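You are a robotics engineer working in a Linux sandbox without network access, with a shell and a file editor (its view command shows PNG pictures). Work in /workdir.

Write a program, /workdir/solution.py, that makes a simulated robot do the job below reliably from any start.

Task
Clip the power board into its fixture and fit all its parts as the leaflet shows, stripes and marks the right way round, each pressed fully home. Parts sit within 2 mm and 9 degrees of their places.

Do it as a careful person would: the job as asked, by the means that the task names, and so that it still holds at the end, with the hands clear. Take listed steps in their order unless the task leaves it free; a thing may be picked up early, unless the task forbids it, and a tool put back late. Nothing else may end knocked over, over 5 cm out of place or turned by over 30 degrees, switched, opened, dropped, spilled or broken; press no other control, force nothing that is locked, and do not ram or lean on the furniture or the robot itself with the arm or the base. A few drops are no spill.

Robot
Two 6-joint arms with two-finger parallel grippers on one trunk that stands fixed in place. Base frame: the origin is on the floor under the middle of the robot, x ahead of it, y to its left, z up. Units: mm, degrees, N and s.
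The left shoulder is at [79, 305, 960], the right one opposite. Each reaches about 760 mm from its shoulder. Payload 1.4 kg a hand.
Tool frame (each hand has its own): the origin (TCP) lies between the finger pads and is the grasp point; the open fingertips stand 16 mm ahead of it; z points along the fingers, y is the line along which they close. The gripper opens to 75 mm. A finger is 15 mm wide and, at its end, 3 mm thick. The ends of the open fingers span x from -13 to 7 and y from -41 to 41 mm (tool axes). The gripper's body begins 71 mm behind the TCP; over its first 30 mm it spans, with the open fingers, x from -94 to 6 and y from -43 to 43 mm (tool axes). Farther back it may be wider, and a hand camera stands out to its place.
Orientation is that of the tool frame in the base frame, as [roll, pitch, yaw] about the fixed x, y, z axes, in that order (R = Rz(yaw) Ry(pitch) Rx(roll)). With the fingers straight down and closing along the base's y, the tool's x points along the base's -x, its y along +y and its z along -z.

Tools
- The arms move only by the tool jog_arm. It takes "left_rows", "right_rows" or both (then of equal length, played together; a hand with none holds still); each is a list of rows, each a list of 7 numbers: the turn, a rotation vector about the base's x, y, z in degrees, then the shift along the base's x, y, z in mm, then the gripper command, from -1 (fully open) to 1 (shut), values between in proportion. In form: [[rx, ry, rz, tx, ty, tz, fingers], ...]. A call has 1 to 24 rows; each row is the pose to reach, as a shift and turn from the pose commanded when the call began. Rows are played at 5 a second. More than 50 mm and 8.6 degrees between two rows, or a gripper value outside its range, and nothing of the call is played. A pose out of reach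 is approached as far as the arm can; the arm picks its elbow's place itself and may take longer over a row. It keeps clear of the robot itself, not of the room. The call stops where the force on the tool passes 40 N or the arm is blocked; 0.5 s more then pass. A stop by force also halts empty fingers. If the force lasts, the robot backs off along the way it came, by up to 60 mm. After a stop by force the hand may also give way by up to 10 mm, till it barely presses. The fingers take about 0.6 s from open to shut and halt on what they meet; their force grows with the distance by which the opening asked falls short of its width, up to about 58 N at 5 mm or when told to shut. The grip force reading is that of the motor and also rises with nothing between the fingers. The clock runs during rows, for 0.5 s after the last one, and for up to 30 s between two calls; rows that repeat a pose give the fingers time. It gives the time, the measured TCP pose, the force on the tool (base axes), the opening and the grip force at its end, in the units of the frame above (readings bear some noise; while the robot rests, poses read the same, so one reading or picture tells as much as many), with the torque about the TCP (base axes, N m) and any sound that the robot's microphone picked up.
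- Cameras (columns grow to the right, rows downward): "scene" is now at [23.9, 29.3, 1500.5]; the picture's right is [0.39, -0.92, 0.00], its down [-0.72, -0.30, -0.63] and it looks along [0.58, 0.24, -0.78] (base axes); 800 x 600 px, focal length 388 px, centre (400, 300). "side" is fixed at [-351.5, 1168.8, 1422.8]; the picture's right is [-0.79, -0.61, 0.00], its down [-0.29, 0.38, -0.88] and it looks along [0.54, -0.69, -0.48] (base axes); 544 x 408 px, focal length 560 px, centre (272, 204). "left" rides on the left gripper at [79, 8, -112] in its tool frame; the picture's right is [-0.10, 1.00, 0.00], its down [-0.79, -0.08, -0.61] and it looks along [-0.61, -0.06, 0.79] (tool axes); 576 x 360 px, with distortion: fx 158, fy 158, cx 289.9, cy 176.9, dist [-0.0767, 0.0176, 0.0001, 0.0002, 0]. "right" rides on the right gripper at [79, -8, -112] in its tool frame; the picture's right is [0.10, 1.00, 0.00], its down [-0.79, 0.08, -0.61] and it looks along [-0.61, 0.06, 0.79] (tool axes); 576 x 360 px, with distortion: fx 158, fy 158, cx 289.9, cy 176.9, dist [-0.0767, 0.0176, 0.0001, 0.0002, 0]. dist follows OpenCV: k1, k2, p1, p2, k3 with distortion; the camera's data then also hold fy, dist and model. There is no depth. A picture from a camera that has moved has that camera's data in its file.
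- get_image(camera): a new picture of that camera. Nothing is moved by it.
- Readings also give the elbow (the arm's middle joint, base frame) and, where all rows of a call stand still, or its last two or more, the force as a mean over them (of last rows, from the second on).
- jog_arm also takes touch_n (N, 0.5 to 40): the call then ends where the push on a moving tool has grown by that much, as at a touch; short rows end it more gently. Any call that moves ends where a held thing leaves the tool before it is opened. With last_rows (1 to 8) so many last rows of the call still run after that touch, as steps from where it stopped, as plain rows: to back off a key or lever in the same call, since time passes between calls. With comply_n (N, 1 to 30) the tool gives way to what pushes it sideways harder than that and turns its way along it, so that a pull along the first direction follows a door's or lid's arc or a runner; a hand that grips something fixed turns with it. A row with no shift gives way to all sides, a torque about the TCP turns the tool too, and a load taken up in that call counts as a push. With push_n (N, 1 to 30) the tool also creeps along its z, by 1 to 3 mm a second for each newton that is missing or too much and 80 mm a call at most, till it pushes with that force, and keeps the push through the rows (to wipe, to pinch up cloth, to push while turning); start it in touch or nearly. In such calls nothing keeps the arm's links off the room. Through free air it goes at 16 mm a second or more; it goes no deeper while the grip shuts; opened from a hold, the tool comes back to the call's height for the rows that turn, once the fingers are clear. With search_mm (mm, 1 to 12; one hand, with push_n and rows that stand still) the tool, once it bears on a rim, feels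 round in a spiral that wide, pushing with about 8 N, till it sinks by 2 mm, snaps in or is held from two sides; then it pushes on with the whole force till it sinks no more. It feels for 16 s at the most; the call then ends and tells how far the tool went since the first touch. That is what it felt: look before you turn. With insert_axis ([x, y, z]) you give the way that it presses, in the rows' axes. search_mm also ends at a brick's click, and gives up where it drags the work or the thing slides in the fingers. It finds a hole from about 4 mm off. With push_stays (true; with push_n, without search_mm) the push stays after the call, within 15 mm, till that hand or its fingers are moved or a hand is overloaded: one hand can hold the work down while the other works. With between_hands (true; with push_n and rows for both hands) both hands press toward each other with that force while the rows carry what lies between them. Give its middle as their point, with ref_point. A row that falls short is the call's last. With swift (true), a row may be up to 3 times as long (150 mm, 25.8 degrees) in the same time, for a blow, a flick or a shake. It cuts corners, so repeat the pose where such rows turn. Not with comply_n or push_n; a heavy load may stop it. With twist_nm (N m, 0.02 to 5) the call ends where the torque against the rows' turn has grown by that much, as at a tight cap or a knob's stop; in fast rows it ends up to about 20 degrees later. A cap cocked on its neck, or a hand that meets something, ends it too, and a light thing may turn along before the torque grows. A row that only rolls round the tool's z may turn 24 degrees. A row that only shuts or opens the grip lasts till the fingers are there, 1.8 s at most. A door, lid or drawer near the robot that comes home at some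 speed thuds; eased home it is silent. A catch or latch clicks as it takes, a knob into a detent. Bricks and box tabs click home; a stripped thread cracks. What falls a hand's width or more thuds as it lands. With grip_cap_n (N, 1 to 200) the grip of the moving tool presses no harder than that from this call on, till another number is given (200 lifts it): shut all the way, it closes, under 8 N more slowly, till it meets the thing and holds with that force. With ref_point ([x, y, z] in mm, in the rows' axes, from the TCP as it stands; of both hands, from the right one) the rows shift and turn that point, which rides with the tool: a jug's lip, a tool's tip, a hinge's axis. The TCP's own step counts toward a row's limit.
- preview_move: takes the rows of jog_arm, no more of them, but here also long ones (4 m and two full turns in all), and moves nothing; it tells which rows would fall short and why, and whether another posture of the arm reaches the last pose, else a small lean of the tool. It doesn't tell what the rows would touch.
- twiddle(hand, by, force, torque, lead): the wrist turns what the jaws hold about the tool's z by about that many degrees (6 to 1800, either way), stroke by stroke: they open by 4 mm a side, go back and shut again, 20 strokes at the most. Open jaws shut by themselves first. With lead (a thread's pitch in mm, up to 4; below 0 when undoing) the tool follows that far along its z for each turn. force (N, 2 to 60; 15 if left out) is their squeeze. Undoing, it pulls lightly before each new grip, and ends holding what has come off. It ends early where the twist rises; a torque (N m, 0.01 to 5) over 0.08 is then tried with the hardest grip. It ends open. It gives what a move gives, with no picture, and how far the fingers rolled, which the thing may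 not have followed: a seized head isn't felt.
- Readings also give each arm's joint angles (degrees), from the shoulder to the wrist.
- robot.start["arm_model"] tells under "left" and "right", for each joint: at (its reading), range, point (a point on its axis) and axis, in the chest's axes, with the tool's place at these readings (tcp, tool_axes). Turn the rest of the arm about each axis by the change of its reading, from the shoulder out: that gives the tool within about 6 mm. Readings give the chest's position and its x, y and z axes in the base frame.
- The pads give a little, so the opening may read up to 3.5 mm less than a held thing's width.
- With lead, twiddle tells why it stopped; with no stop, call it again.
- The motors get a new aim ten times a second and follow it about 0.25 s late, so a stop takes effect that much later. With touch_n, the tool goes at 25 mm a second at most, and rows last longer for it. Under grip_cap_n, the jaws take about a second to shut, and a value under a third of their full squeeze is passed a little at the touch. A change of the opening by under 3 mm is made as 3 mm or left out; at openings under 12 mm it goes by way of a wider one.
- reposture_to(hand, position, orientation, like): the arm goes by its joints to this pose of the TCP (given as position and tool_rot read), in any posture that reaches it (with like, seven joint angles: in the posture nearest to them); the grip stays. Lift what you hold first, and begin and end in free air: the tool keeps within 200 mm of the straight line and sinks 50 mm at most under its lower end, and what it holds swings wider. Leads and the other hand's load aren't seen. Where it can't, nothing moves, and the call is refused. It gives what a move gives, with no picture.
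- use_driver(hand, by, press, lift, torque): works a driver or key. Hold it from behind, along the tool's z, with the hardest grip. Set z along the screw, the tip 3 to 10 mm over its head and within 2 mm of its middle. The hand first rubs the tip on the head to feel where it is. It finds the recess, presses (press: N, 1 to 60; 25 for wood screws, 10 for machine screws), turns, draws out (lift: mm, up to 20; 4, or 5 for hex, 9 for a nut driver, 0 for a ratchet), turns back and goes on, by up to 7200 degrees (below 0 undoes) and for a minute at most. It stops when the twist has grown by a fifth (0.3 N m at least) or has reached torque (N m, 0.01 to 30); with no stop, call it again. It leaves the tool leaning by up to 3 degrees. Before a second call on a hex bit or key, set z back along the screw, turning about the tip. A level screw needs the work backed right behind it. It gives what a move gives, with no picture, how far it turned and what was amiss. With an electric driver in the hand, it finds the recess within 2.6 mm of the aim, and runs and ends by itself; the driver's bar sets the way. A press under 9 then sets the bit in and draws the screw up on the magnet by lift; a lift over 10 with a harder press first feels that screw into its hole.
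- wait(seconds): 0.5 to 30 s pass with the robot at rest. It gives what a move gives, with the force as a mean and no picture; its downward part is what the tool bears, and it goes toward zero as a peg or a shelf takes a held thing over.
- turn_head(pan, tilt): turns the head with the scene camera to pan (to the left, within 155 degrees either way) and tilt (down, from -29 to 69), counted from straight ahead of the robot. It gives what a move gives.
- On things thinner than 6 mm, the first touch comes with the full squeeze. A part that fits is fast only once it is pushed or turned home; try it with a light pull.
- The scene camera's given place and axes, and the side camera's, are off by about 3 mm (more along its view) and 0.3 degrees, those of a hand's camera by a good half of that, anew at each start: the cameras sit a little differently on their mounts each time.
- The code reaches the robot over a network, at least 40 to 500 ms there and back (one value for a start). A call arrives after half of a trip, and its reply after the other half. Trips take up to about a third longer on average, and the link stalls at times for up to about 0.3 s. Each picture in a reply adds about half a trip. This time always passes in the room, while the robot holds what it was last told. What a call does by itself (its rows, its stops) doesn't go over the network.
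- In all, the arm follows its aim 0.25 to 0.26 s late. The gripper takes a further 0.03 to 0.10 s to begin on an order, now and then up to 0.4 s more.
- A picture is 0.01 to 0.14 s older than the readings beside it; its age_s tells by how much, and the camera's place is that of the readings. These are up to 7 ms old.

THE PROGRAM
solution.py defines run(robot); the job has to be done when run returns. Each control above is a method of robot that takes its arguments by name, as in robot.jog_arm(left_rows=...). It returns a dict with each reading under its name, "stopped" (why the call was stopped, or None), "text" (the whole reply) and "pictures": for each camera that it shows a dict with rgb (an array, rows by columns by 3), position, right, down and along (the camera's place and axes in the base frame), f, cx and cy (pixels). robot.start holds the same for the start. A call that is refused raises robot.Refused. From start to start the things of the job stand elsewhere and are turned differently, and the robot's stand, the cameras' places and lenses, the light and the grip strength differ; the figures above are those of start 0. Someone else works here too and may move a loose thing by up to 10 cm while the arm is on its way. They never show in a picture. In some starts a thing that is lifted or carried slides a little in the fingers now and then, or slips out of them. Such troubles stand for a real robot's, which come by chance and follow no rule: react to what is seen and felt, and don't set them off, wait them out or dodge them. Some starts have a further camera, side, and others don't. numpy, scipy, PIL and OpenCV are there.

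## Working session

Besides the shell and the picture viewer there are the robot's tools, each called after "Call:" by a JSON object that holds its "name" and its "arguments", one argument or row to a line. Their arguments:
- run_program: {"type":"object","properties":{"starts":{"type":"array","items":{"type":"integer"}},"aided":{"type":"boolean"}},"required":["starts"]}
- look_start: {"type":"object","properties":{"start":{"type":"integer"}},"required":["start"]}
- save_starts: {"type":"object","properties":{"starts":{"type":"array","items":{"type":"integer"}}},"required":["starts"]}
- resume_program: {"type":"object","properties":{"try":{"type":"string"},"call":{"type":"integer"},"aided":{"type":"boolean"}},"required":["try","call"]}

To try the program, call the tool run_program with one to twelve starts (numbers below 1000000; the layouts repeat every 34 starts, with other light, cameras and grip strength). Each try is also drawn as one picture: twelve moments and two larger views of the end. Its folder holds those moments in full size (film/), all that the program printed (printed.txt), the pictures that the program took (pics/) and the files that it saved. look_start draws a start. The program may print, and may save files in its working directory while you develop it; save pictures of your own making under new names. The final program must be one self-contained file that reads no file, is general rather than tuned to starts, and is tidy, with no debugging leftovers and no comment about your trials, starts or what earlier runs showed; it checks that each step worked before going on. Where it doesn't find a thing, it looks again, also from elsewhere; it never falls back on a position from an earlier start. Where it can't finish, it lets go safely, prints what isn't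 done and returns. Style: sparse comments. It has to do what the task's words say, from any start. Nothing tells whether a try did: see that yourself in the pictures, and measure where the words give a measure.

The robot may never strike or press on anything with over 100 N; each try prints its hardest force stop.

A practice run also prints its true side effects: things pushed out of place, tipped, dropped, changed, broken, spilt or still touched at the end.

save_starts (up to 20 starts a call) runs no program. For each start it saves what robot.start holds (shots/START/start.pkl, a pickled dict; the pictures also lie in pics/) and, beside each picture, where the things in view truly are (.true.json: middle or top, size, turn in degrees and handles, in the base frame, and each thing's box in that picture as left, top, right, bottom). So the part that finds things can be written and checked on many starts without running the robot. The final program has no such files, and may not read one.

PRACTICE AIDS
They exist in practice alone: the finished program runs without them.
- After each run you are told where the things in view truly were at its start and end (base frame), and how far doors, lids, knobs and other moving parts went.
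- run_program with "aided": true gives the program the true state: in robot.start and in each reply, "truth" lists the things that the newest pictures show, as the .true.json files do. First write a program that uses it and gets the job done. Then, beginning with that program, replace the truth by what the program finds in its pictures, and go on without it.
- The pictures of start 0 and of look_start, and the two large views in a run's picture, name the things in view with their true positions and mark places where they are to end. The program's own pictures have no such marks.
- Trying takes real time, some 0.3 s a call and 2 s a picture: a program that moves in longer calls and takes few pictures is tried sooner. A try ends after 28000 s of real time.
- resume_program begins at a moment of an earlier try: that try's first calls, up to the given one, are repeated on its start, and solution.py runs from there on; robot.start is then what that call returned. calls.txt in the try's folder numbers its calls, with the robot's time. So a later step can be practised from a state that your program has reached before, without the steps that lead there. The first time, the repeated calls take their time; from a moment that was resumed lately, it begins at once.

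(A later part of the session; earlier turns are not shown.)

```bash
cd /workdir; cat src/j_job.py src/h_plan.py
```

```text
# ---------------------------------------------------------------- the job

PATIENCE = 7000


class Job(Worker):
    mishap, filled, unseen, obstructed = None, (), (), False

    def resting_places(self, part, rests):
        """Poses in which a part can be left for the time being, and what each costs."""
        spots = apply(self.fixture.T, [(x, y, 0) for x in range(-340, 341, 20) for y in range(-185, 150, 20)]) * (1, 1, 0) + TABLE * UP
        if part is self.board:
            return self.board_places(spots)
        room = clearance(pose(None, spots), np.array([(0, 0, 4, 0.0)]), self.obstacles(part), 70.0)
        cost = np.where((room > 30) & self.bare(spots), 25 / np.maximum(room, 1) + norm((spots - (390, 0, 0))[:, :2], axis=1) / 250, np.inf)
        cost += 1.5 * self.exposure(spots)
        spots, cost = (a[draw(cost, min(25, np.isfinite(cost).sum()))] for a in (spots, cost))
        turns = pose(rz(rad(np.arange(0, 360, 20)))) @ np.array(rests)[:, None]
        places = pose(None, spots)[:, None] @ turns.reshape(-1, 4, 4)
        return places.reshape(-1, 4, 4), np.repeat(cost, places.shape[1])

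    def board_places(self, spots):
        """The same for the board: across the fixture, on the table, or on what lies flat there."""
        across = self.fixture.T @ pose(rz(rad([s * a for s in (-1, 1) for a in range(60, 121, 15)])), (0, 0, 5.8))
        flat = pose(rz(CHANCE.uniform(0, 2 * math.pi, 4000)), CHANCE.choice(spots, 4000) + 1.6 * UP)
        flat = flat[np.all([Map.at(self.top, apply(flat, corner)) for corner in BOARD_CORNERS], 0)]
        things = [thing for thing in self.obstacles(self.board) if all(thing is not prop for prop in self.props)]
        low, high = (clearance(shifted(flat, z * UP), rim(BOARD.model, np.eye(4)), things, 8.0) > 6 for z in (0, 15))
        sets = across[:0] if self.obstructed else across, flat[low & high], shifted(flat[~low & high], 9 * UP)
        return np.concatenate(sets), np.repeat((0, 1, 2), [len(places) for places in sets])

    def set_aside(self, part, goal):
        """Moves a part to where it can be taken up well for its goal."""
        if not part.holder:
            arm, G = min(((arm, self.rough_picks(arm, part)) for arm in self.arms.values()), key=lambda o: o[1].cost.min(initial=np.inf))
            if not len(G):
                return self.shove(part)
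            if not self.pick(arm, part, G[:1]):
                return
            self.examine(View(self, arm), part)
        arm, kind = part.holder, part.kind
        hanging = [aim(0, lean)[2] @ part.T[:3, :3] for lean in (0, 25)]
        for rests in ([rest @ S for rest in kind.steady for S in kind.alike[:24:2]], [part.model.resting(-up) for up in hanging]):
            places, cost = self.resting_places(part, rests)
            for drop in (0, 4, 10):
                ways = Grasps(shifted(places, drop * UP) @ inv(part.T), np.full(len(places), part.width), cost)
                if len(ways := ways.plus(self.reach(arm, part, ways, np.eye(4)[None], 12, 3 * (not drop))[0]).sample(200)):
                    return self.put_down(part, self.best_place(part, goal, shifted(ways.T @ part.T, -drop * UP), ways.cost / 2)[1])
        raise Trouble(f"there is nowhere to put the {part.name} down")

    def fetch(self, part, goal):
        """Takes a part up by a grasp that leads on to its goal; moves it first where that pays."""
        for limit in (2.2, 3.5, 6, 12):
            cost, arm, grasp = self.first_grasp(part, goal)
            self.planned(part, cost, arm, grasp)
            rest = max(part.kind.steady, key=lambda T: T[2, :3] @ part.T[2, :3])
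            if cost > limit and self.best_place(part, goal, self.resting_places(part, [rest])[0])[0] + 1 < cost or cost > limit + 3:
                self.set_aside(part, goal)
            elif self.pick(arm, part, grasp):
                return
        raise Trouble(f"there is no good grasp on the {part.name}")

    def planned(self, *a):
        pass

    def get_bearings(self):
        places = self.survey()
        for arm in self.arms.values():
            if not arm.calibrated:
                self.park(self.other(arm))
                self.calibrate(arm)
        self.inspect(places)

    def clear_fixture(self):
        for _ in range(12):
            if not self.board:
                self.inspect(self.survey())
            if not self.blocking():
                self.inspect([place for place in self.overlook(self.fixture, 9 if self.mishap else 13) if self.in_fixture(place)])
            if not self.blocking():
                return
            part = min(self.blocking(), key=self.hardness)
            if not part.holder:
                self.check(part)
            if part in self.blocking():
                self.set_aside(part, self.fixture.T @ SEAT @ next(s for s in SLOTS if s.kind == part.name).entry)
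        raise Trouble("the fixture doesn't get empty")

    def blocking(self):
        return [part for part in self.parts if part.holder or self.in_fixture(part.middle)]

    def hardness(self, part):
        return 0 if part.holder else min(self.picks(arm, part).cost.min(initial=99) for arm in self.arms.values())

    def lay_board(self):
        if not self.board or self.mishap and not self.board.holder and not self.in_fixture(self.board.middle):
            self.clear_fixture()
        board, fixture = self.board, self.fixture
        if not board.holder:
            self.check(board)
            self.fetch(board, fixture.T @ SEAT)
        arm = board.holder
        self.examine(View(self, arm), board)
        if self.obstructed or not np.isfinite(self.fitting(arm, board, fixture.T @ SEAT, board.grasp)[0][0]):
            try:
                self.set_aside(board, fixture.T @ SEAT)
            finally:
                self.obstructed = False
            raise Trouble("the board has to be gripped anew")
        self.make_way(arm, fixture.T[:3, 3])
        self.travel(arm, shifted(fixture.T, 28 * UP) @ inv(board.T))

        def look():
            view = View(self, arm)
            view.observe(fixture)
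            self.belief.blur(board, board.doubt(1, 1))
            self.examine(view, board)

        look()
        arm.settle(shifted(fixture.T, 22 * UP) @ inv(board.T), 1.5)
        look()
        hunt, self.obstructed = Hunt(self, board, fixture, SEAT, 3, spread(0.7, 0.3)), True
        for _ in range(14):
            hunt.level = 3
            hunt.dab(4)
            if hunt.landings[-1, 3] < 1.8:
                break
        else:
            hunt.leave()
            raise Trouble("the board doesn't go into its fixture")
        arm.bear(0, board.middle)
        self.release(board)
        look()
        off = inv(fixture.T @ SEAT) @ board.T
        if norm(off[:2, 3]) > 2 or apply(off, BOARD_CORNERS)[:, 2].max() > 1.8:
            raise Trouble("the board doesn't lie flat in its fixture")
        self.mounted = True

    def stroke(self, pivot):
        """The hand and the poses with which a clip is turned on from where it stands."""
        turns, best = np.r_[np.arange(min(self.clips[pivot], 80), 88, 6), 93], (np.inf, None, None)
        W = self.fixture.T @ np.array([wing(pivot, turn) for turn in turns])
        for arm, lean, flip in itertools.product(self.arms.values(), range(0, 51, 5), (1, -1)):
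            z = aim(deg(math.atan2(W[0, 1, 3] - 300 * SIDE[arm.hand], W[0, 0, 3] - 60)), lean)[:, 2]
            y = flip * unit(np.cross(z, W[:, :3, 0]))
            x = np.cross(y, z)
            T = pose(np.stack([x, y, 0 * x + z], -1), apply(W, (3, 0, 8.5)) - 16 * z - 0.75 * x)
            n = int(np.argmin(np.r_[np.minimum(slack(arm.hand, arm.joints(T)), slack(arm.hand, arm.joints(shifted(T, 25 * UP)))) > 3, False]))
            cost = lean / 12 + 2.5 * (n < len(T)) * (1 - n / 2 / len(T))
            if n >= min(len(T), 4) and cost < best[0]:
                best = cost, arm, T[:n]
        if best[1] is None:
            raise Trouble("a clip is out of reach")
        return best[1:]

    def read_clip(self, arm, pivot):
        view = View(self, arm)
        view.observe(self.board)
        picture = view.picture()
        found = max((fit(picture, CLIP, self.fixture.T @ wing(pivot, turn), spread(1, (0.3, 0.3, 6)), (0.8, 0, 0)) for turn in range(0, 91, 15)),
                    key=lambda e: e.gain)
        self.note(view, self.board, found)
        self.clips[pivot] = 45 + np.sign(pivot[0] * pivot[1]) * deg(heading(inv(self.fixture.T @ wing(pivot, 45)) @ found.T))

    def shut_clip(self, pivot):
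        for _ in range(4):
            arm, poses = self.stroke(pivot)
            self.make_way(arm, poses[0, :3, 3])
            self.travel(arm, shifted(poses[0], 20 * UP), 17)
            self.look(arm, self.board)
            arm.settle(poses[0], 1.2, 6)
            arm.grip(0)
            arm.glide(*poses[1:], poses[-1], step=24)
            arm.grip(17)
            arm.glide(shifted(arm.tool, 25 * UP), step=10)
            self.read_clip(arm, pivot)
            if self.clips[pivot] > 85:
                return
        raise Trouble("a clip doesn't shut")

    def fit_part(self, slot):
        part = next((part for part in self.parts if part.holder and part.name == slot.kind), None)
        if part is None:
            self.let_go()
            part = self.find(slot.kind)
            if self.check(part) and part.lies_at(self.board.T @ slot.seat, 2.5, 10) and self.reinstate(part, slot):
                return
            self.fetch(part, self.board.T @ slot.entry)
        for _ in range(6):
            if part.gauged is None:
                self.gauge(part)
            goal = self.board.T @ slot.entry
            direct = self.fitting(part.holder, part, goal, part.grasp)[0][0]
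            options = self.takings(part, goal) if direct > 2.5 else part.grasp[:0]
            self.planned(part, direct, options.cost.min(initial=np.inf), None)
            if self.hand_over(part, options[options.cost < min(direct, 7)]):
                continue
            if not np.isfinite(direct):
                break
            if self.insert(part, slot):
                return
        self.set_aside(part, goal)
        raise Trouble(f"the {part.name} has to be gripped anew")

    def reinstate(self, part, slot):
        """Counts a part as fitted that a closer look shows in its seat after all, unless it has yet to snap in."""
        if not part.kind.snaps or part.proof == UNPROVEN:
            self.rig.snapped = False
            self.tamp(self.nearer(part.middle), part)
            if part.kind.snaps and not self.rig.snapped:
                return False
        part.put(self.board.T @ slot.seat, part.doubt(0.3, 0.5))
        part.slot, part.rivals, part.proof = slot, [], SETTLED
        return True

    def vacant(self, slots):
        return [slot for slot in slots if all(part.slot is not slot for part in self.parts)]

    def fill(self, slots):
        """Fits what is missing from some slots, in their order."""
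        while vacant := self.vacant(slots):
            self.fit_part(vacant[0])

    def go_on_to(self, slot):
        """Fits a slot's part, and first those that have come loose again."""
        self.fill((*self.filled, slot))
        self.filled += (slot,)

    def look_over(self):
        """Checks every part once more, from both hands."""
        self.fill(SLOTS)
        for part in self.parts:
            part.eyes = []
        for arm in self.arms.values():
            self.make_way(arm, self.board.middle)
            self.face(arm, self.board)
            self.audit(arm)
        self.audit(arm, *[part for part in self.fitted() if not part.eyes])

    def find(self, name):
        if name not in [part.name for part in self.spare()] and self.unseen.count(name) < 2:
            self.take_stock()
        for part in sorted(self.spare(), key=lambda part: (-min(part.merit, TRUSTED), norm(part.middle - self.fixture.middle))):
            if part.name == name:
                return part
        self.unseen += (name,)
        raise Trouble(f"no {name} is to be seen")

    def recover(self):
        """Takes the hands up into free air, and forgets what they have lost."""
        for arm in self.arms.values():
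            load = self.held(arm)
            if load and arm.gap < arm.clamped - 4:
                load.put(load.world, spread(30, 20))
                if load is self.board:
                    self.board = None
                else:
                    self.parts.remove(load)
                arm.grip(30)
            if self.room(arm, arm.tool[None])[0] < 15:
                arm.glide(raised(arm.tool, 40), step=10)

    def let_go(self):
        """Puts down whatever a hand holds."""
        for load in filter(None, map(self.held, self.arms.values())):
            self.set_aside(load, self.goal(load))

    def goal(self, part):
        slots = [slot.entry for slot in self.vacant(SLOTS) if slot.kind == part.name]
        return self.fixture.T @ SEAT @ (slots + [np.eye(4)])[0]

    def attempt(self, step, tries=10):
        """Does a step, and again after a mishap; gives what kept it from being done, if anything."""
        for k in range(tries):
            try:
                if self.mishap:
                    self.recover()
                if k % 3 == 2:
                    self.let_go()
                step()
                self.mishap = None
                break
            except (Trouble, self.rig.robot.Refused) as trouble:
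                self.mishap = trouble
                self.troubled(trouble)
            if self.rig.reply["t"] > PATIENCE:
                break
        return self.mishap

    def stand_clear(self):
        self.let_go()
        for arm in sorted(self.arms.values(), key=lambda arm: -arm.tip[2]):
            self.park(arm)

    def troubled(self, trouble):
        pass

    def steps(self):
        yield "find the things", self.get_bearings
        yield "empty the fixture", self.clear_fixture
        yield "lay the board in", self.lay_board
        for pivot in PIVOTS:
            yield "shut a clip", partial(self.shut_clip, pivot)
        yield "look round", self.take_stock
        for slot in SLOTS:
            yield f"fit the {slot.kind}", partial(self.go_on_to, slot)
        yield "see that all parts sit right", self.look_over
        yield "take the hands clear", self.stand_clear


def run(robot):
    job = Job(robot)
    steps = list(job.steps())
    for k, (name, step) in enumerate(steps):
        if mishap := job.attempt(step):
            print(f"Not done: {name} ({mishap}).")
            if not job.mounted or min(job.clips.values()) < 60 and name != "shut a clip":
                print("Not begun:", ", ".join(later for later, _ in steps[k + 1:-1]))
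                job.attempt(job.stand_clear)
                return


# ---------------------------------------------------------------- choosing grasps

HANDING = 1.0
TURNS = Rotation.random(1500, random_state=0).as_matrix()


def back(T, distance):
    return T @ pose(None, (0, 0, -distance))


def letdown(part, G):
    """The cost of grasps that are like those that have failed on a part."""
    return sum(0.5 * (angle(G.T, T) < 25) for T in part.tried[1:][-3:])


class Planner(Scout):
    def reach(self, arm, part, G, places, spare, leeway=0, tolls=0):
        """What it costs to have each grasp on a part at the best of some places, and which place that is."""
        cost, where = np.full(len(G), np.inf), np.zeros(len(G), int)
        down = np.einsum("pk,gkc->pgc", places[:, 2, :3], G.T[:, :3, 1:3])
        p, g = np.nonzero((np.abs(down[..., 0]) < 0.45) & (down[..., 1] < -0.3))
        p, g = np.array([p, g])[:, draw(G.cost[g], 20000)]
        W = places[p] @ G.T[g]
        free = np.minimum(slack(arm.hand, arm.joints(W)), slack(arm.hand, arm.joints(shifted(W, 25 * UP))) + 2) - leeway
        own = np.where(free > 1, 2.5 / np.maximum(free, 1), np.inf) + 3 * down[p, g, 0] ** 2 + np.broadcast_to(tolls, len(places))[p]
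        for width in np.unique(G.width):
            balls = bulk(arm.hand, width + spare, leeway)
            which = np.flatnonzero(G.width[g] == width)
            own[which] += 0.3 * tight(height(W[which], balls), 0.3)
            order = which[draw(own[which] + G.cost[g[which]], len(which))]
            own[order[800:]], which = np.inf, order[:800][np.isfinite(own[order[:800]])]
            own[which] += tight(clearance(W[which], balls, self.obstacles(part), 8.0), 0.7)
        order = np.argsort(-own)
        cost[g[order]], where[g[order]] = own[order], p[order]
        return cost, where

    def fitting(self, arm, part, goal, G, leeway=0):
        if part.name == "fuse":
            G = replace(G, cost=np.where(G.width > 20, G.cost, np.inf))
        cost, where = self.reach(arm, part, G, goal @ part.kind.alike, 6, leeway)
        tools = goal @ part.kind.alike[where] @ G.T
        steep = unit(apply(tools, arm.seat[:3, 3]) - self.fixture.T[:3, 3])[:, 2]
        cost += 6 * part.kind.snaps * np.maximum(tools[:, 2, 2] + 0.75, 0) + 12 * np.maximum(0.36 - steep, 0)
        return np.where(np.isfinite(G.cost), cost, np.inf), where

    def onward(self, arm, part, goal, G, depth):
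        """The grasps that lead to a goal with no more than so many hand-overs, with the cost of the rest."""
        direct = G.plus(self.fitting(arm, part, goal, G, 4)[0])
        if not depth or not len(G):
            return direct
        takers = self.onward(self.other(arm), part, goal, grasps(part.kind), depth - 1).sample(110)
        some = G.sample(110)
        handed = some.plus(HANDING + (together(arm.hand, some, takers) + takers.cost).min(1, initial=np.inf))
        return Grasps.join([direct, handed]).plus(0)

    def picks(self, arm, part):
        G = grasps(part.kind)
        return G.plus(self.reach(arm, part, G, part.T[None], 13)[0] + letdown(part, G))

    def rough_picks(self, arm, part):
        """Grasps that need not be square to a part: the fingers turn it as they shut."""
        if part is self.board:
            return self.picks(arm, part)
        top = max([*part.T[:3, :3].T, *-part.T[:3, :3].T], key=lambda axis: axis[2])
        sets, tilts = [], [np.eye(3)] + [rotation(np.cross(top, UP))] * (part.kind.axis is None and int(top[2] < 0.99))
        for turn, tilt in itertools.product((-28, -14, 0, 14, 28), tilts):
            twisted = turned(part.T, rz(rad(turn)) @ tilt, part.middle)
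            for G in (grasps(part.kind), grasps(part.kind, True)):
                G = G.plus(self.reach(arm, part, G, twisted[None], 13 + abs(turn) // 3)[0] + angle(twisted, part.T) / 20)[:40]
                G.T = inv(part.T) @ twisted @ G.T
                sets.append(G[[clearance(T[None], bulk(arm.hand, min(width + 15 + abs(turn) // 3, 75)), [(part.model, np.eye(4))])[0] > 2.5
                               for T, width in zip(G.T, G.width)]])
        G = Grasps.join(sets)
        return G.plus(letdown(part, G))

    def touches(self, arm, point, part=None):
        """Tool poses with the fingertips at a point, which may be on a part; the most upright first."""
        yaw, lean = (g.ravel() for g in np.meshgrid(range(0, 360, 10), range(0, 62, 3)))
        R = aim(yaw, lean)
        poses, balls = pose(R, point - R @ (0.75, 0, 16) + np.outer(5.75 * np.sin(rad(lean)), UP)), bulk(arm.hand, 10)
        free = np.minimum(*(slack(arm.hand, arm.joints(shifted(poses, z * UP))) for z in (0, 30)))
        good = (free > 3) & (np.minimum(height(poses, balls), clearance(poses, balls, self.obstacles(part))) > 1.5)
        return poses[good][np.argsort((lean + 60 / np.maximum(free, 1))[good])]

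    def footholds(self, arm, part):
        """Tool poses with the fingertips on the plate that a part's pins are stuck in, if they are; those near it first."""
        low = part.model.legs and part.world[2, 2] > 0.98 and part.world[2, 3] < TABLE + 13
        for model, T in self.furniture if low else ():
            if model is not REST and (np.abs(apply(inv(T) @ part.world, part.model.legs)) < model.box.half + 3)[:, :2].all(1).any():
                spots = apply(T, CHANCE.uniform(-1, 1, (60, 3)) * (model.box.half - 12) * (1, 1, 0) + 11 * UP)
                for spot in spots[np.argsort(2 * norm(spots - part.middle, axis=1) + norm(spots - T[:3, 3], axis=1))]:
                    touches = self.touches(arm, spot)
                    for touch in touches[clearance(touches, bulk(arm.hand, 10), self.hands(arm) + self.loose()) > 15][:3]:
                        if self.room(arm, shifted(touch, 25 * UP)[None])[0] > 10 and self.passable(arm, arm.joints(shifted(touch, 25 * UP))):
                            yield touch

    def shoves(self, arm, part):
        """Ways to push a part along, each with the tool pose to begin at; those toward the fixture and toward more room first."""
        hull, home = apply(part.T, part.model.hull) - part.middle, unit(self.fixture.middle - part.middle)
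        ways = rz(rad(np.arange(0, 360, 20)))[:, :, 0]
        room = clearance(pose(None, 22 * ways + 6 * UP) @ part.T, rim(part.model, np.eye(4)), self.obstacles(part), 15.0)
        for way in ways[draw(-ways @ home - room / 5, len(ways))]:
            for touch in self.touches(arm, part.middle + ((hull @ way).min() - 13) * way + (hull[:, 2].min() + 4) * UP)[:1]:
                if slack(arm.hand, arm.joints(shifted(touch, 30 * way))) > 2:
                    yield way, touch

    def first_grasp(self, part, goal):
        """The cost, the hand and the grasp with which a part is best taken up on its way to a goal."""
        picks, best = {arm: self.picks(arm, part) for arm in self.arms.values()}, (np.inf, None, None)
        for depth, enough in enumerate((2.0, 3.5, 0) if part is not self.board else (0,)):
            for arm, G in picks.items():
                G = self.onward(arm, part, goal, G, depth)
                if len(G) and G.cost[0] < best[0]:
                    best = G.cost[0], arm, G[:1]
            if best[0] < enough:
                break
        return best

    def best_place(self, part, goal, places, tolls=0):
        """From which of some places a part is best taken to its goal, and at what cost."""
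        best = np.inf, places[0]
        for depth, enough in enumerate((2.5, 0) if part is not self.board else (0,)):
            for arm in self.arms.values():
                G = self.onward(arm, part, goal, grasps(part.kind), depth).sample(400)
                cost, where = self.reach(arm, part, G, places, 13, 3, tolls - np.min(tolls))
                if (cost + G.cost).min(initial=np.inf) < best[0]:
                    best = (cost + G.cost).min(), places[where[np.argmin(cost + G.cost)]]
            if best[0] < enough:
                break
        return best

    def takings(self, part, goal):
        """The grasps with which the other hand may take a part over."""
        giver, taker, G = part.holder, self.other(part.holder), grasps(part.kind)
        direct = self.onward(taker, part, goal, G, 0).sample(1500)
        direct = direct.plus(HANDING + together(giver.hand, part.grasp, direct)[0])
        if direct.cost.min(initial=np.inf) < 4:
            return direct.sample(12)
        some = G.sample(2000)
        some = self.onward(taker, part, goal, some.plus(HANDING + together(giver.hand, part.grasp, some)[0]), 1)
        return Grasps.join([direct, some]).sample(12)

    def showings(self, part):
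        """Poses of the other hand, in a held part's frame, from which it sees what the holder's own camera can't."""
        arm, helper, n, striped = part.holder, self.other(part.holder), 1500, part.kind.axis == 2
        R, middle = TURNS[CHANCE.permutation(len(TURNS))[:n]], part.model.middle
        sight = (R @ ry(rad(CHANCE.uniform(-28, -8, n))) @ rx(rad(CHANCE.uniform(-20, 20, n))))[:, :, 2]
        far = CHANCE.uniform(95, 150, n)
        cameras = middle - far[:, None] * sight
        T, holder = pose(R, cameras) @ inv(helper.seat), [(gripper(arm.hand, part.width), inv(part.T))]
        own = unit(middle - apply(inv(part.T), arm.seat[:3, 3]))
        cost = far / 80 + 3 * hidden(part.model, np.eye(4), cameras, holder) + 3 * (sight @ own) ** 2 - np.abs(sight @ part.T[1, :3])
        cost += sum(1.5 * np.maximum(sight @ unit(middle - eye), 0) ** 4 for eye in part.eyes[-3:])
        cost += np.maximum(sight[:, 2] + 0.55, 0) * (2.5 if part.doubtful or striped else 0.8)
        cost -= striped * 1.5 * (1 - abs(part.T[1, 0]) / 2) * sight[:, 0]
        cost += np.where(clearance(T, bulk(helper.hand, round(helper.gap)), holder + [(part.model, np.eye(4))]) > 22, 0, np.inf)
        return Grasps(T, np.full(n, round(helper.gap)), np.zeros(n)).plus(cost)[:60]

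    def meetings(self, part, options, distance):
        """Poses of the holder, each with an option that the other hand can get to from some distance back; the best first."""
        giver, taker = part.holder, self.other(part.holder)
        spots = np.array(list(itertools.product(range(310, 551, 60), range(-240, 241, 80), (TABLE + 90, TABLE + 140))))
        spots = spots[np.argsort(self.exposure(spots) + norm(spots[:, :2] - (370, 0), axis=1) / 300)[:20]]
        places = pose(TURNS, spots[:, None]).reshape(-1, 4, 4) @ pose(None, -part.model.middle)
        places = places[slack(giver.hand, giver.joints(places @ inv(part.T))) > 10]
        places, options = places[CHANCE.integers(len(places), size=40000)], options[CHANCE.integers(len(options), size=40000)]
        A, B = places @ inv(part.T), places @ options.T
        qa, qb = giver.joints(A), taker.joints(B)
        free = np.minimum(slack(giver.hand, qa), slack(taker.hand, qb))
        over = np.abs(apply(inv(self.fixture.T), places[:, :3, 3])[:, :2]) < (130, 95)
        cost = options.cost + 12 / np.maximum(free, 1e-3) + 0.7 * (A[:, 2, 2] + (B @ taker.seat)[:, 2, 2]) + places[:, 2, 3] / 250
        cost += 0.3 * over.all(1) + 1.5 * self.exposure(places[:, :3, 3]) + 0.15 * np.abs(qa - giver.q).max(1)
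        best = np.argsort(cost)[:min(300, (free > 8).sum())]
        A, B, options = A[best], B[best], options[best]
        ok = apart(giver.hand, qa[best], qb[best]) > 20
        for arm, T, gap in ((giver, A, part.width), (taker, B, min(options.width.max(initial=0) + 16, 75))):
            for poses in (T, back(T, distance)):
                balls = bulk(arm.hand, gap)
                ok &= (slack(arm.hand, arm.joints(poses)) > 5) & (height(poses, balls) > 28)
                ok &= clearance(poses, balls, self.obstacles(part)) > 26
        return [(A[k], options[[k]]) for k in np.flatnonzero(ok)[:10]]
```

```bash
cd /workdir; cat src/d_robot.py src/f_cell.py
```

```text
# ---------------------------------------------------------------- the robot and what it knows

class Trouble(Exception):
    """A step did not go as it should."""


class Belief:
    """The joint uncertainty of the arms' errors and the things' poses."""

    def __init__(self):
        self.cov, self.spans = np.zeros((0, 0)), {}

    def reset(self, owner, cov):
        if owner not in self.spans:
            self.spans[owner] = slice(len(self.cov), len(self.cov) + len(cov))
            self.cov = np.pad(self.cov, (0, len(cov)))
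        span = self.spans[owner]
        self.cov[span], self.cov[:, span] = 0, 0
        self.cov[span, span] = cov

    def of(self, owner):
        return self.cov[self.spans[owner], self.spans[owner]]

    def blur(self, owner, cov, first=0, keep=1.0):
        span = slice(self.spans[owner].start + first, self.spans[owner].start + first + len(cov))
        self.cov[span] *= keep
        self.cov[:, span] *= keep
        self.cov[span, span] += cov

    def effect(self, owner, J, first=0):
        H, start = np.zeros((6, len(self.cov))), self.spans[owner].start + first
        H[:, start:start + J.shape[1]] = J
        return H

    def update(self, H, before, after, change):
        K = self.cov @ H.T @ np.linalg.inv(before)
        self.cov -= K @ (before - after) @ K.T
        self.cov = (self.cov + self.cov.T) / 2
        for owner, span in self.spans.items():
            owner.correct(K[span] @ change)


UNPROVEN, FELT, SEEN, SETTLED = range(4)


class Thing:
    """Something to be moved; its pose T is given in the tool frame while an arm holds it."""

    def __init__(self, belief, name, kind, T, cov):
        self.belief, self.name, self.kind, self.model = belief, name, kind, kind.model
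        self.merit, self.spotted, self.rivals, self.eyes = 0, None, [], []
        self.width, self.slides, self.tried, self.dazzling = 0, 0, [], False
        self.slot, self.credit, self.proof = None, 0, UNPROVEN
        self.put(T, cov)

    def put(self, T, cov, holder=None):
        self.T, self.holder, self.gauged = T, holder, None
        self.belief.reset(self, cov)

    def correct(self, change):
        self.T = self.T @ twist(change)

    @property
    def world(self):
        return self.holder.tool @ self.T if self.holder else self.T

    @property
    def middle(self):
        return apply(self.world, self.model.middle)

    @property
    def grasp(self):
        return Grasps(inv(self.T)[None], np.array([self.width]), np.zeros(1))

    def doubt(self, shift, turn):
        """A spread about the middle, along the axes of the world or of the tool that holds it."""
        return spread(shift, turn, pose(self.T[:3, :3].T, self.model.middle))

    @property
    def doubtful(self):
        return any(score > -40 for _, score in self.rivals)

    def suspect(self, flips, score):
        """Takes further ways in which the part may be turned into account."""
        for F in flips:
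            known = np.array([np.eye(4)] + [way for way, _ in self.rivals])
            if angle(F @ self.kind.alike[:, None], known).min() > 20:
                self.rivals.append((F, score))

    def lies_at(self, T, shift, turn):
        return norm(apply(T, self.model.middle) - self.middle) < shift and angle(T @ self.kind.alike, self.world).min() < turn

    def unsettle(self):
        """Allows for a round part having rolled."""
        for S in self.kind.spins(30):
            self.suspect([S], -angle(S, np.eye(4)) / 6)

    def effect(self):
        H = self.belief.effect(self, np.eye(6))
        return H + adjoint(inv(self.T)) @ self.holder.effect() if self.holder else H


TIP = np.array([0.0, 0.0, 12.0])
MIDDLE = pose(None, (450, 0, 760))
WOBBLE = spread(1.3, 0.35, pose(None, (-20, 0, -60)))


class Arm:
    """One arm. Its errors are those of its stand, its joints' zeros, the posture at hand and its camera's seat."""

    def __init__(self, rig, hand):
        self.rig, self.hand, self.belief = rig, hand, rig.belief
        self.lag, self.lead, self.push = np.zeros(6), np.zeros(6), 0.0
        self.droop, self.friction, self.weight = rad([0, -0.1, -0.12, 0, 0, 0]), FRICTION, 0.0
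        self.order, self.q, self.opening, self.strain, self.clamped, self.adrift = None, None, 75.0, np.zeros(6), 0, False
        self.forget()

    def forget(self):
        self.errors, self.calibrated = np.zeros(24), False
        self.belief.reset(self, block_diag(spread(15, 1), np.diag(rad([2.0] * 6) ** 2), WOBBLE, spread(2.5, 0.25)))

    def read(self, reply, anew):
        self.reading = pose(Rotation.from_euler("xyz", reply[self.hand + "_tool_rot"], degrees=True).as_matrix(),
                            reply[self.hand + "_position"])
        self.force, self.gap = np.array(reply[self.hand + "_force"]), reply[self.hand + "_finger_gap"]
        q = inverse(self.hand, self.reading)
        if self.q is not None:
            moved = np.abs(q - self.q)
            keep = math.exp(-deg(moved.sum()) / 90)
            self.errors[12:18] *= keep
            self.belief.blur(self, (1 - keep ** 2) * WOBBLE, 12, keep)
            pull = np.tanh(self.pull(q) / (0.4 * FRICTION))
            self.lag = np.where(moved > rad(0.6), pull, np.clip(self.lag + (q - self.q) / BACKLASH, -1, 1))
        if anew:
            self.order = self.reading
        self.q, self.bent = q, sag(self.hand, q) - BACKLASH * self.lag - GIVE * self.strain

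    def pull(self, q):
        """How far the order leads the joints against their friction."""
        return inverse(self.hand, self.order) - self.droop - self.strain / STIFFNESS - q

    def learn(self, before, share):
        """Puts what the joints fell short by, in a free move from some angles, down to droop and friction."""
        way = np.sign(self.lead)
        short = self.pull(self.q) - way * self.friction
        short *= (way * short > 0) | (way * (self.q - before) > rad(0.3)) & (np.abs(self.lead) > self.friction)
        self.learned(short)
        self.droop = np.clip(self.droop + share * short, -0.015, 0.015)
        self.friction = np.clip(self.friction + 0.4 * share * way * short, 0.7 * FRICTION, 1.6 * FRICTION)

    def learned(self, short):
        pass

    def correct(self, change):
        self.errors += change

    @property
    def stand(self):
        return MIDDLE @ twist(self.errors[:6]) @ inv(MIDDLE)

    def poses(self, q):
        """Where the tool truly is at these readings."""
        return self.stand @ forward(self.hand, q + self.errors[6:12] + self.bent) @ twist(self.errors[12:18])

    def joints(self, T):
        """The readings at which the tool is truly at these poses."""
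        q = inverse(self.hand, inv(self.stand) @ T @ inv(twist(self.errors[12:18]))) - self.errors[6:12]
        return q - (sag(self.hand, q) if q.ndim == 1 else self.bent)

    @property
    def tool(self):
        return self.poses(self.q)

    @property
    def tip(self):
        return apply(self.tool, TIP)

    @property
    def eye(self):
        return apply(self.tool, self.seat[:3, 3])

    @property
    def seat(self):
        return mount(self.hand) @ twist(self.errors[18:])

    def effect(self):
        """How the errors move the tool, in its own frame."""
        frames = links(self.hand, self.q + self.errors[6:12])
        ways, points = axes(self.hand, frames)
        back = inv(frames[-1])
        by_joints = adjoint(back) @ np.vstack([np.cross(points, ways).T, ways.T])
        return self.belief.effect(self, np.hstack([adjoint(back @ MIDDLE), by_joints, np.eye(6)]))

    def rows(self, orders):
        return {self.hand + "_rows": [[*deg(Rotation.from_matrix(T[:3, :3] @ self.order[:3, :3].T).as_rotvec()).tolist(),
                                       *(T - self.order)[:3, 3].tolist(), self.squeeze] for T in orders]}

    def allowed(self, path):
        """Whether the robot itself finds that a path keeps clear of the other arm."""
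        if norm(limbs(self.hand, path)[:, :, None] - limbs(OTHER[self.hand], self.rig.arms[OTHER[self.hand]].q), axis=-1).min() > 190:
            return True
        some = path[np.linspace(0, len(path) - 1, min(len(path), 24)).astype(int)]
        return "the other arm" not in self.rig.robot.preview_move(**self.rows(forward(self.hand, some)))["text"]

    def play(self, orders, **options):
        """Runs through poses of the robot's own reckoning; tells whether nothing held it up."""
        for k in range(0, len(orders), 24):
            part = orders[k:k + 24]
            reply = self.rig.robot.jog_arm(**self.rows(part), **options)
            short = "out of reach" in reply["text"]
            if reply["stopped"] or short:
                self.strain, self.adrift = np.zeros(6), True
                self.rig.take(reply, self)
                if short:
                    self.reset()
            else:
                self.order = part[-1]
                self.rig.take(reply)
            if self.gap < self.clamped - 4:
                raise Trouble(f"the {self.hand} hand lost its hold")
            if reply["stopped"] or short:
                return False
        return True

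    def follow(self, path, push=0.0, at=None, calm=0, **options):
        """Runs through joint angles, leading each joint by its friction; after the calm rows it comes to bear down on a point."""
        most, last, orders = self.friction + BACKLASH, self.q - BACKLASH * self.lag - GIVE * self.strain, []
        give, before = GIVE + 1 / STIFFNESS, self.strain
        lead = np.clip(inverse(self.hand, self.order) - last - self.droop - give * before, -most, most)
        ways, points = axes(self.hand, links(self.hand, self.q + self.errors[6:12]))
        lever = apply(inv(self.stand), self.tip if at is None else at) - points
        self.strain = np.cross(ways, lever) @ ((self.weight - push) / 1000 * self.stand[2, :3])
        for q, strain in zip(path, [before] * calm + list(np.linspace(before, self.strain, len(path) - calm + 1)[1:])):
            share = np.minimum(np.abs(q - last) / rad(0.08), 1)
            lead, last = lead + share * (most * np.sign(q - last) - lead), q
            orders.append(forward(self.hand, np.clip(q + lead + self.droop + give * strain, *(LIMITS + (0.005, -0.005)).T)))
        self.lead, self.push = lead, push
        return self.play(fill(self.order, orders), **options)

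    def glide(self, *goals, step=15, **options):
        """Moves the tool along straight lines."""
        return self.follow([self.joints(T) for T in fill(self.tool, goals, step, step / 3)], **options)

    def settle(self, goal, within=1.0, step=8, via=()):
        """Glides to a pose, and makes up for what friction leaves short."""
        known = self.droop, self.friction
        for k in range(10):
            before = self.q
            if not self.glide(*(() if k else via), goal, step=step):
                raise Trouble(f"the {self.hand} hand was stopped")
            self.learn(before, 0.3 if k else 0.2)
            short = norm(self.tip - apply(goal, TIP))
            if short < within + min(0.1 * k * k, 2.5):
                return
            if short * k > 30:
                break
        self.adrift, (self.droop, self.friction) = True, known
        raise Trouble(f"the {self.hand} hand doesn't get to where it should")

    def arrive(self, path, goal):
        """Makes sure that a path has led to its goal; goes back some way if something holds the hand up."""
        if not self.adrift and norm(self.tip - apply(self.poses(goal), TIP)) < 9:
            return self.learn(path[max(len(path) - 3, 0)], 0.08)
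        try:
            self.reset()
            self.settle(self.poses(goal), 3)
        except Trouble:
            self.follow(list(path[np.argmin(norm(path - self.q, axis=1))::-1][:8]))
            raise

    def bear(self, push, at=None, *goals):
        """Goes over to a downward force, where the tool stands or after passing some poses."""
        path = [self.joints(T) for T in goals or [self.tool]]
        return self.follow(path + path[-1:] * int(1 + abs(push - self.push) / 3.5), push, at, len(path) - 1)

    def reset(self):
        """Makes the robot's order known again, in free air; edges away from the trunk if that is refused."""
        robot, self.adrift = self.rig.robot, False
        for _ in range(4):
            self.order, turn = self.reading, Rotation.from_matrix(self.reading[:3, :3]).as_euler("xyz", degrees=True)
            try:
                return self.rig.take(robot.reposture_to(hand=self.hand, position=self.order[:3, 3].tolist(), orientation=turn.tolist(),
                                                        like=self.rig.reply[self.hand + "_joint angles"]))
            except robot.Refused:
                away = [15, 0, 8] if berth(self.hand, self.q) < 50 else [0, 10 * SIDE[self.hand], 15]
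                self.rig.take(robot.jog_arm(**{self.hand + "_rows": [[0, 0, 0, *away, self.squeeze]]}), self)

    @property
    def squeeze(self):
        return float(np.clip(1 - self.opening / 37.5, -1, 1))

    def grip(self, opening, **options):
        self.opening, self.clamped, self.weight = opening, 0, 0.0
        self.play([self.order], **options)


def fill(start, goals, step=49, turn=8.4):
    """Poses along straight lines through the goals, in steps of limited size."""
    poses = []
    for goal in goals:
        d, v = goal[:3, 3] - start[:3, 3], Rotation.from_matrix(goal[:3, :3] @ start[:3, :3].T).as_rotvec()
        n = math.ceil(max(norm(d) / step, deg(norm(v)) / turn, 1))
        poses += [pose(rotation(v * k / n) @ start[:3, :3], start[:3, 3] + d * k / n) for k in range(1, n + 1)]
        start = goal
    return poses


class Rig:
    """The robot's controls and cameras."""

    def __init__(self, robot):
        self.robot, self.reply, self.belief, self.snapped = robot, robot.start, Belief(), False
        self.arms = {hand: Arm(self, hand) for hand in SIDE}
        self.lenses = {name: Lens(robot.start["pictures"][name]) for name in ("scene", *SIDE)}
        for arm in self.arms.values():
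            arm.read(robot.start, True)

    def take(self, reply, stopped=None):
        self.reply = reply
        self.snapped |= "heard: snap" in reply["text"]
        for arm in self.arms.values():
            arm.read(reply, arm is stopped)

    def picture(self, name):
        reply = self.robot.get_image(camera=name)
        self.snapped |= "heard: snap" in reply["text"]
        data = reply["pictures"][name]
        R = Rotation.from_matrix(np.stack([data["right"], data["down"], data["along"]], 1)).as_matrix()
        return Picture(self.lenses[name], data["rgb"], pose(R, data["position"]))


# ---------------------------------------------------------------- the bench: looking and moving about

SURE, TRUSTED = 60, 0.2
WINDOWS = np.array([0.0, 1.0, 0.0])


class View:
    """A picture from a hand's camera, good until something moves."""

    def __init__(self, bench, arm):
        self.bench, self.arm, self.shot = bench, arm, bench.rig.picture(arm.hand)
< truncated lines 345-407 >
... observe(self, thing, least=0.5):
        found = self.measure(thing)
        if seen := found.convincing(least):
            self.accept(thing, found)
        self.bench.note(self, thing, found)
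        return seen

    def shows(self, part):
        """Whether a part is near and in plain sight."""
        P = apply(inv(self.arm.tool @ self.arm.seat), part.middle)
        return ((np.abs(P[:2]) < P[2] * np.array((1.4, 0.85))).all() and norm(P) < 260
                and hidden(part.model, part.world, self.arm.eye[None], self.bench.in_the_way(part, self.arm))[0] < 0.3)

    def in_place(self, part):
        """Whether a part's colours show where it is taken to be."""
        return fit(self.picture(part), part.model, part.world, spread(0.7, 1), (0.7, 0)).presence > 0.6

    def glance(self, thing):
        """Where a big thing is by this picture alone."""
        cov = spread(2.5, 0.8, pose(None, apply(inv(thing.world), self.arm.tip)))
        found = fit(self.picture(thing), self.model(thing), thing.world, cov, (2.5, 1.5, 0.7, 0))
        self.bench.note(self, thing, found)
        return found.T if found.match > 0.4 else thing.world

    def take_bearings(self):
        """Corrects the arm by the board, if enough of that is in sight."""
        board = self.bench.board
        P = apply(inv(self.arm.tool @ self.arm.seat) @ board.T, [(x, y, 0) for x in (-70, 0, 70) for y in (-45, 0, 45)])
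        inside = (np.abs(P[:, :2]) < P[:, 2:] * (1.7, 1.1)).all(1)
        return inside.sum() > 4 and unit(self.arm.eye - board.middle)[2] > 0.35 and self.observe(board, 0.55)

    def in_hand(self, part, T, free=1.0):
        """How a part seems to sit in the camera's own hand, starting from T."""
        found = fit(self.picture(part), part.model, self.arm.tool @ T, free ** 2 * part.doubt((2.5, 0.3, 2.5), (0.5, 6, 0.5)))
        self.bench.note(self, part, found)
        return replace(found, T=inv(self.arm.tool) @ found.T)


def hidden(model, T, cameras, blockers):
    """The share of a thing that is out of each camera's sight."""
    spots = apply(T, model.middle + CORNERS * model.box.half * 0.6)
    lines = spots[:, None] + (cameras[:, None, None] - spots[:, None]) * np.geomspace(0.05, 0.9, 12)[:, None]
    blocked = clearance(pose(None, lines.reshape(-1, 3)), np.array([(0, 0, 0, 1.5)]), blockers, 1.0) < 0
    return blocked.reshape(lines.shape[:3]).any(2).mean(1)


def paced(path, poses, room, most):
    """Rows along a path, slower where there is little room."""
    steps = np.maximum(norm(np.diff(poses[:, :3, 3], axis=0), axis=1), 6 * angle(poses[1:], poses[:-1]))
    rows = np.r_[0, np.cumsum(steps / np.clip(1.2 * room[1:], 10, most) + 1e-6)]
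    at = np.linspace(0, rows[-1], math.ceil(rows[-1]) + 1)[1:]
    return np.stack([np.interp(at, rows, q) for q in path.T], 1)


class Bench:
    """The arms among the things on the table."""

    def __init__(self, robot):
        self.rig = Rig(robot)
        self.arms, self.belief = self.rig.arms, self.rig.belief
        self.fixture, self.board, self.clips, self.mounted = None, None, {}, False
        self.parts, self.furniture, self.leaflet, self.props = [], [], [], []
        self.unknown, self.duds, self.barren = [], [], []
        self.top = self.inland = self.plain = self.lookout = None

    def note(self, view, thing, found):
        pass

    def weighed(self, part, ways, fits):
        pass

    def other(self, arm):
        return self.arms[OTHER[arm.hand]]

    def held(self, arm):
        return next((thing for thing in [self.board] + self.parts if thing and thing.holder is arm), None)

    def loose(self, *skip):
        return [(thing.model, thing.world) for thing in [self.board] + self.parts if thing and thing not in skip]

    def tentative(self):
        return [part for part in self.parts if part.merit <= TRUSTED]

    def built_in(self):
        return [part for part in self.parts if part.slot and part.proof >= SEEN]

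    def clip_poses(self):
        return [(CLIP, self.fixture.T @ wing(pivot, turn)) for pivot, turn in self.clips.items()]

    def hands(self, *skip):
        return [(gripper(arm.hand, round(arm.gap)), arm.tool) for arm in self.arms.values() if arm not in skip]

    def in_the_way(self, thing, arm):
        """What may hide a thing from an arm's camera."""
        hands = self.hands(arm) + [(gripper(arm.hand, round(arm.gap), False), arm.tool)]
        if thing is self.fixture:
            return hands + self.loose()
        if thing is self.board:
            return hands + self.loose(thing, *self.tentative(), *self.built_in()) + self.clip_poses()
        return hands + self.loose(thing, self.board, *self.tentative())

    def obstacles(self, *skip):
        bolted = [(FIXTURE, self.fixture.T)] + self.clip_poses() if self.fixture else []
        return [(PLINTH, np.eye(4))] + self.furniture + self.leaflet + self.props + self.unknown + bolted + self.loose(*skip)

    def room(self, arm, poses, alone=False):
        """Clearance of a hand and its load at some poses; alone, the other arm doesn't count."""
        load, balls, other = self.held(arm), bulk(arm.hand, round(max(arm.gap, arm.opening))), self.other(arm)
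        if load:
            balls = np.r_[balls, rim(load.model, load.T)]
        obstacles = self.obstacles(load) + ([] if alone else self.hands(arm))
        room = np.minimum(clearance(poses, balls, obstacles, 40.0), height(poses, balls))
        q = arm.joints(poses)
        return np.min([room, berth(arm.hand, q) + 22] + ([] if alone else [apart(arm.hand, q, other.q)]), 0)

    def exposure(self, places):
        """From 0 where a thing that falls will stay on the table, to 1 at its edge and beyond."""
        return np.clip(1 - Map.at(self.inland, places) / 170, 0, 1)

    def detours(self, arm, goal, chances):
        """Joint angles to pass on the way to a goal: the plain ways first, then random ones."""
        start, end = arm.tool, arm.poses(goal)

        def via(T, h, way):
            home = unit((150, 250 * SIDE[arm.hand], 0) - T[:3, 3] * (1, 1, 0))
            return arm.joints(shifted(T, h * (UP, UP + home, 0.3 * UP - T[:3, 2], CHANCE.normal(UP - T[:3, 2]) / 2)[way]))

        for rise, fall, way in ((0, 0, 0), (40, 0, 0), (0, 40, 0), (40, 40, 0), (0, 70, 2), (70, 70, 2), (90, 90, 0), (70, 70, 1),
                                (150, 150, 0), (130, 130, 1), (130, 130, 2)):
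            yield [via(T, h, way) for T, h in ((start, rise), (end, fall)) if h]
        for _ in range(chances):
            first, last = via(start, 60, 3), via(end, 60, 3)
            yield [first, CHANCE.normal(first + CHANCE.random(6) * (last - first), 0.15), last]

    def routes(self, arm, goal, chances=0):
        """Paths that lead to some joint angles over everything; last those that are narrow or take a load toward the table's edge."""
        poor, end, load = [], arm.poses(goal)[None], self.held(arm)
        if self.room(arm, end) < min(self.room(arm, end, True), 2 if self.held(self.other(arm)) else 15):
            return
        for stops in self.detours(arm, goal, chances):
            stops = np.clip([arm.q, *stops, goal], *LIMITS.T)
            path = np.concatenate([stops[:1]] + [np.linspace(a, b, int(deg(np.abs(b - a).max()) / 2) + 5)[1:] for a, b in zip(stops, stops[1:])])
            poses = arm.poses(path)
            room, P = self.room(arm, poses), poses[:, :3, 3]
            need = np.minimum(np.minimum(room[0] + 0.3 * norm(P - P[0], axis=1), room[-1] + 0.3 * norm(P - P[-1], axis=1)) - 2, 25)
            risk = self.exposure(P) if load else np.zeros(1)
            lack, rash = max((need - room).max(), 0), max(risk.max() - max(risk[0], risk[-1], 0.2) - 0.12, 0)
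            rows = paced(path, poses, room, 28 if load else 42)
            if lack + rash == 0:
                yield rows
            elif lack < 3:
                poor.append((lack + 2 * rash, rows))
        yield from (rows for _, rows in sorted(poor, key=lambda entry: entry[0]))

    def passable(self, arm, goal):
        return next(self.routes(arm, goal), None) is not None

    def travel(self, arm, goal, opening=None, yielding=False):
        """Takes a hand to a pose, or to joint angles; the other arm makes way if it has to."""
        goal, other = goal if goal.ndim == 1 else arm.joints(goal), self.other(arm)
        arm.opening = arm.opening if opening is None else opening
        for last in (yielding, True):
            if arm.adrift and self.room(arm, arm.tool[None])[0] > 8:
                arm.reset()
            paths = itertools.islice(self.routes(arm, goal, 120 if last or self.held(other) else 20), 30 if last else 8)
            path = next(filter(arm.allowed, paths), None)
            if path is not None and arm.follow([*path, goal]):
                return arm.arrive(path, goal)
            if last:
                break
            with suppress(Trouble):
                self.park(other)
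        raise Trouble(f"the {arm.hand} arm has no clear way")

    def parking(self, arm):
        """Where a hand waits; with a load, low over the table."""
        s = SIDE[arm.hand]
        if not self.held(arm):
            return pose(aim(75 * s, 10), (150, 610 * s, 1000))
        spots = np.array(list(itertools.product((400, 460, 520), s * np.array((440, 500, 380, 300)), (850, 890))))
        poses = pose(aim(20 * s, 20), spots)
        cramped = (self.room(arm, poses, True) < 24) | (slack(arm.hand, arm.joints(poses)) < 4)
        return poses[np.argmin(self.exposure(spots) + norm(spots - spots[0], axis=1) / 400 + 2 * cramped)]

    def park(self, arm):
        goal = inverse(arm.hand, self.parking(arm))
        if np.abs(arm.q - goal).max() > 0.1:
            self.travel(arm, goal, yielding=True)

    def make_way(self, arm, place):
        """Parks the other arm if it is near a place."""
        other = self.other(arm)
        if norm((np.r_[limbs(other.hand, other.q), [other.tip]] - place)[:, :2], axis=1).min() < 190:
            self.park(other)

    def viewpoints(self, arm, place, distances, yaws, leans, rolls=(0,), offs=(12,), asides=(0,)):
        """Reachable tool poses from which the camera sees a place, clear of its own fingers."""
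        radial = deg(math.atan2(place[1] - 300 * SIDE[arm.hand], place[0] - 60))
        distance, yaw, lean, roll, off, aside = (g.ravel() for g in np.meshgrid(distances, np.add(yaws, radial), leans, rolls, offs, asides))
        R, sight = aim(yaw, lean, roll), distance[:, None] * (ry(rad(-off)) @ rx(rad(aside)) @ UP)
        poses = pose(R, place - (R @ (mount(arm.hand)[:3, 3] + sight)[..., None])[..., 0])
        return poses[(slack(arm.hand, arm.joints(poses)) > 6) & (height(poses, bulk(arm.hand, 75)) > 25)]

    def vantages(self, arm, thing):
        """Poses for a good look at a thing that adds to the last one, the best first."""
        place, T, size = thing.middle, thing.world, max(norm(thing.model.box.half) / 50, 1)
        poses = self.viewpoints(arm, place, np.array((120, 160, 210, 270)) * size ** 0.5, range(-90, 91, 30), range(-10, 56, 13),
                                offs=(0, 17), asides=(-30, 0, 30))
        cameras = apply(poses, arm.seat[:3, 3])
        far = norm(place - cameras, axis=1)
        sight = (place - cameras) / far[:, None]
        cost = far / 110 / size + 0.3 * np.abs(arm.joints(poses) - arm.q).max(1) + np.maximum(sight[:, 2] + 0.5, 0) * 3
        cost += 0.6 * np.maximum(sight @ T[:3, 2] + 0.4, 0) + sum(2 * (sight @ unit(place - apply(T, eye))) ** 2 for eye in thing.eyes[-1:])
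        cost += (4 if size > 2 else 0.8) * sight[:, 2] + 2.5 * np.maximum(sight @ WINDOWS - 0.3, 0)
        uv = self.rig.lenses[arm.hand].project(apply(inv(poses @ arm.seat), apply(T, thing.model.box.corners)))
        cost += np.maximum(np.abs(uv - self.rig.lenses[arm.hand].centre) - (230, 155), 0).max((1, 2)) / 20
        cost += 3 * hidden(thing.model, T, cameras, self.loose(thing, self.board) + self.unknown + self.leaflet)
        return poses[np.argsort(cost)]

    def face(self, arm, thing, shun=()):
        """Takes a hand's camera to a good look at a thing, keeping off some shapes; tells whether there is one."""
        poses, busy = self.vantages(arm, thing)[:200], self.held(self.other(arm)) is not None
        room = np.minimum(self.room(arm, poses, not busy), clearance(poses, bulk(arm.hand, round(arm.gap)), shun)) if len(poses) else []
        for last in (busy, True):
            for T in poses[np.greater(room, 24)][:8]:
                if self.passable(arm, arm.joints(T)):
                    self.travel(arm, T)
                    return True
            if last:
                return False
            self.park(self.other(arm))

    def seat_camera(self, arm):
        """Finds how the camera sits, and how sharp it is, from its view of the open fingers."""
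        view, cov = View(self, arm), self.belief.of(arm)[18:, 18:]
        shot, model = view.shot, fingers(round(arm.gap))
        picture = Picture(shot.lens, shot.rgb, arm.seat, [(Model([Solid("black", (-100, 30), 80, (-90, -38))]), np.eye(4))])
        J = -adjoint(arm.seat)
        cov = J @ cov @ J.T + spread(0.1, 0.03)
        found = fit(picture, model, np.eye(4), cov, (2, 1, 0, 0))
        if found.match > 0.6:
            self.belief.update(self.belief.effect(arm, J, 18), cov, found.cov, untwist(found.T))
            self.focus(Picture(shot.lens, shot.rgb, picture.camera, picture.others), model, found.T)
        return found.match > 0.6

    @staticmethod
    def focus(picture, model, T):
        def match(softness):
            picture.lens.softness = softness
            return fit(picture, model, T, spread(0.2, 0.05), (0,)).match
        picture.lens.softness = max((0.45, 0.6, 0.75, 0.9, 1.1, 1.35), key=match)

    def calibrate(self, arm):
        """Learns an arm's errors by looking at the fixture from several sides."""
        place = self.fixture.T[:3, 3]
        arm.forget()
        poses = self.viewpoints(arm, place, (240, 330), range(-75, 76, 25), (-10, 10, 30, 50), (-20, 0, 20))
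        joints = arm.joints(poses[(poses[:, 2, 3] > TABLE + 120) & (self.room(arm, poses, True) > 25)])
        picks = [int(draw(3 * norm(joints - joints.mean(0), axis=1), 1)[0])]
        while len(picks) < min(7, len(joints)):
            picks.append(int(np.argmax(norm(joints[:, None] - joints[picks], axis=2).min(1))))
        seated, seen, first = False, 0, picks[0]
        while picks:
            pick = first if first in picks else min(picks, key=lambda k: np.abs(joints[k] - arm.q).max())
            picks.remove(pick)
            self.travel(arm, joints[pick], 75)
            seated = seated or self.seat_camera(arm)
            seen += View(self, arm).observe(self.fixture, 0.65 if seen < 2 else 0.5)
            if seen < 3:
                self.belief.blur(arm, spread(2.0, 0.2))
        if seen < 4:
            raise Trouble(f"the {arm.hand} camera can't make out the fixture")
        arm.calibrated = True
```

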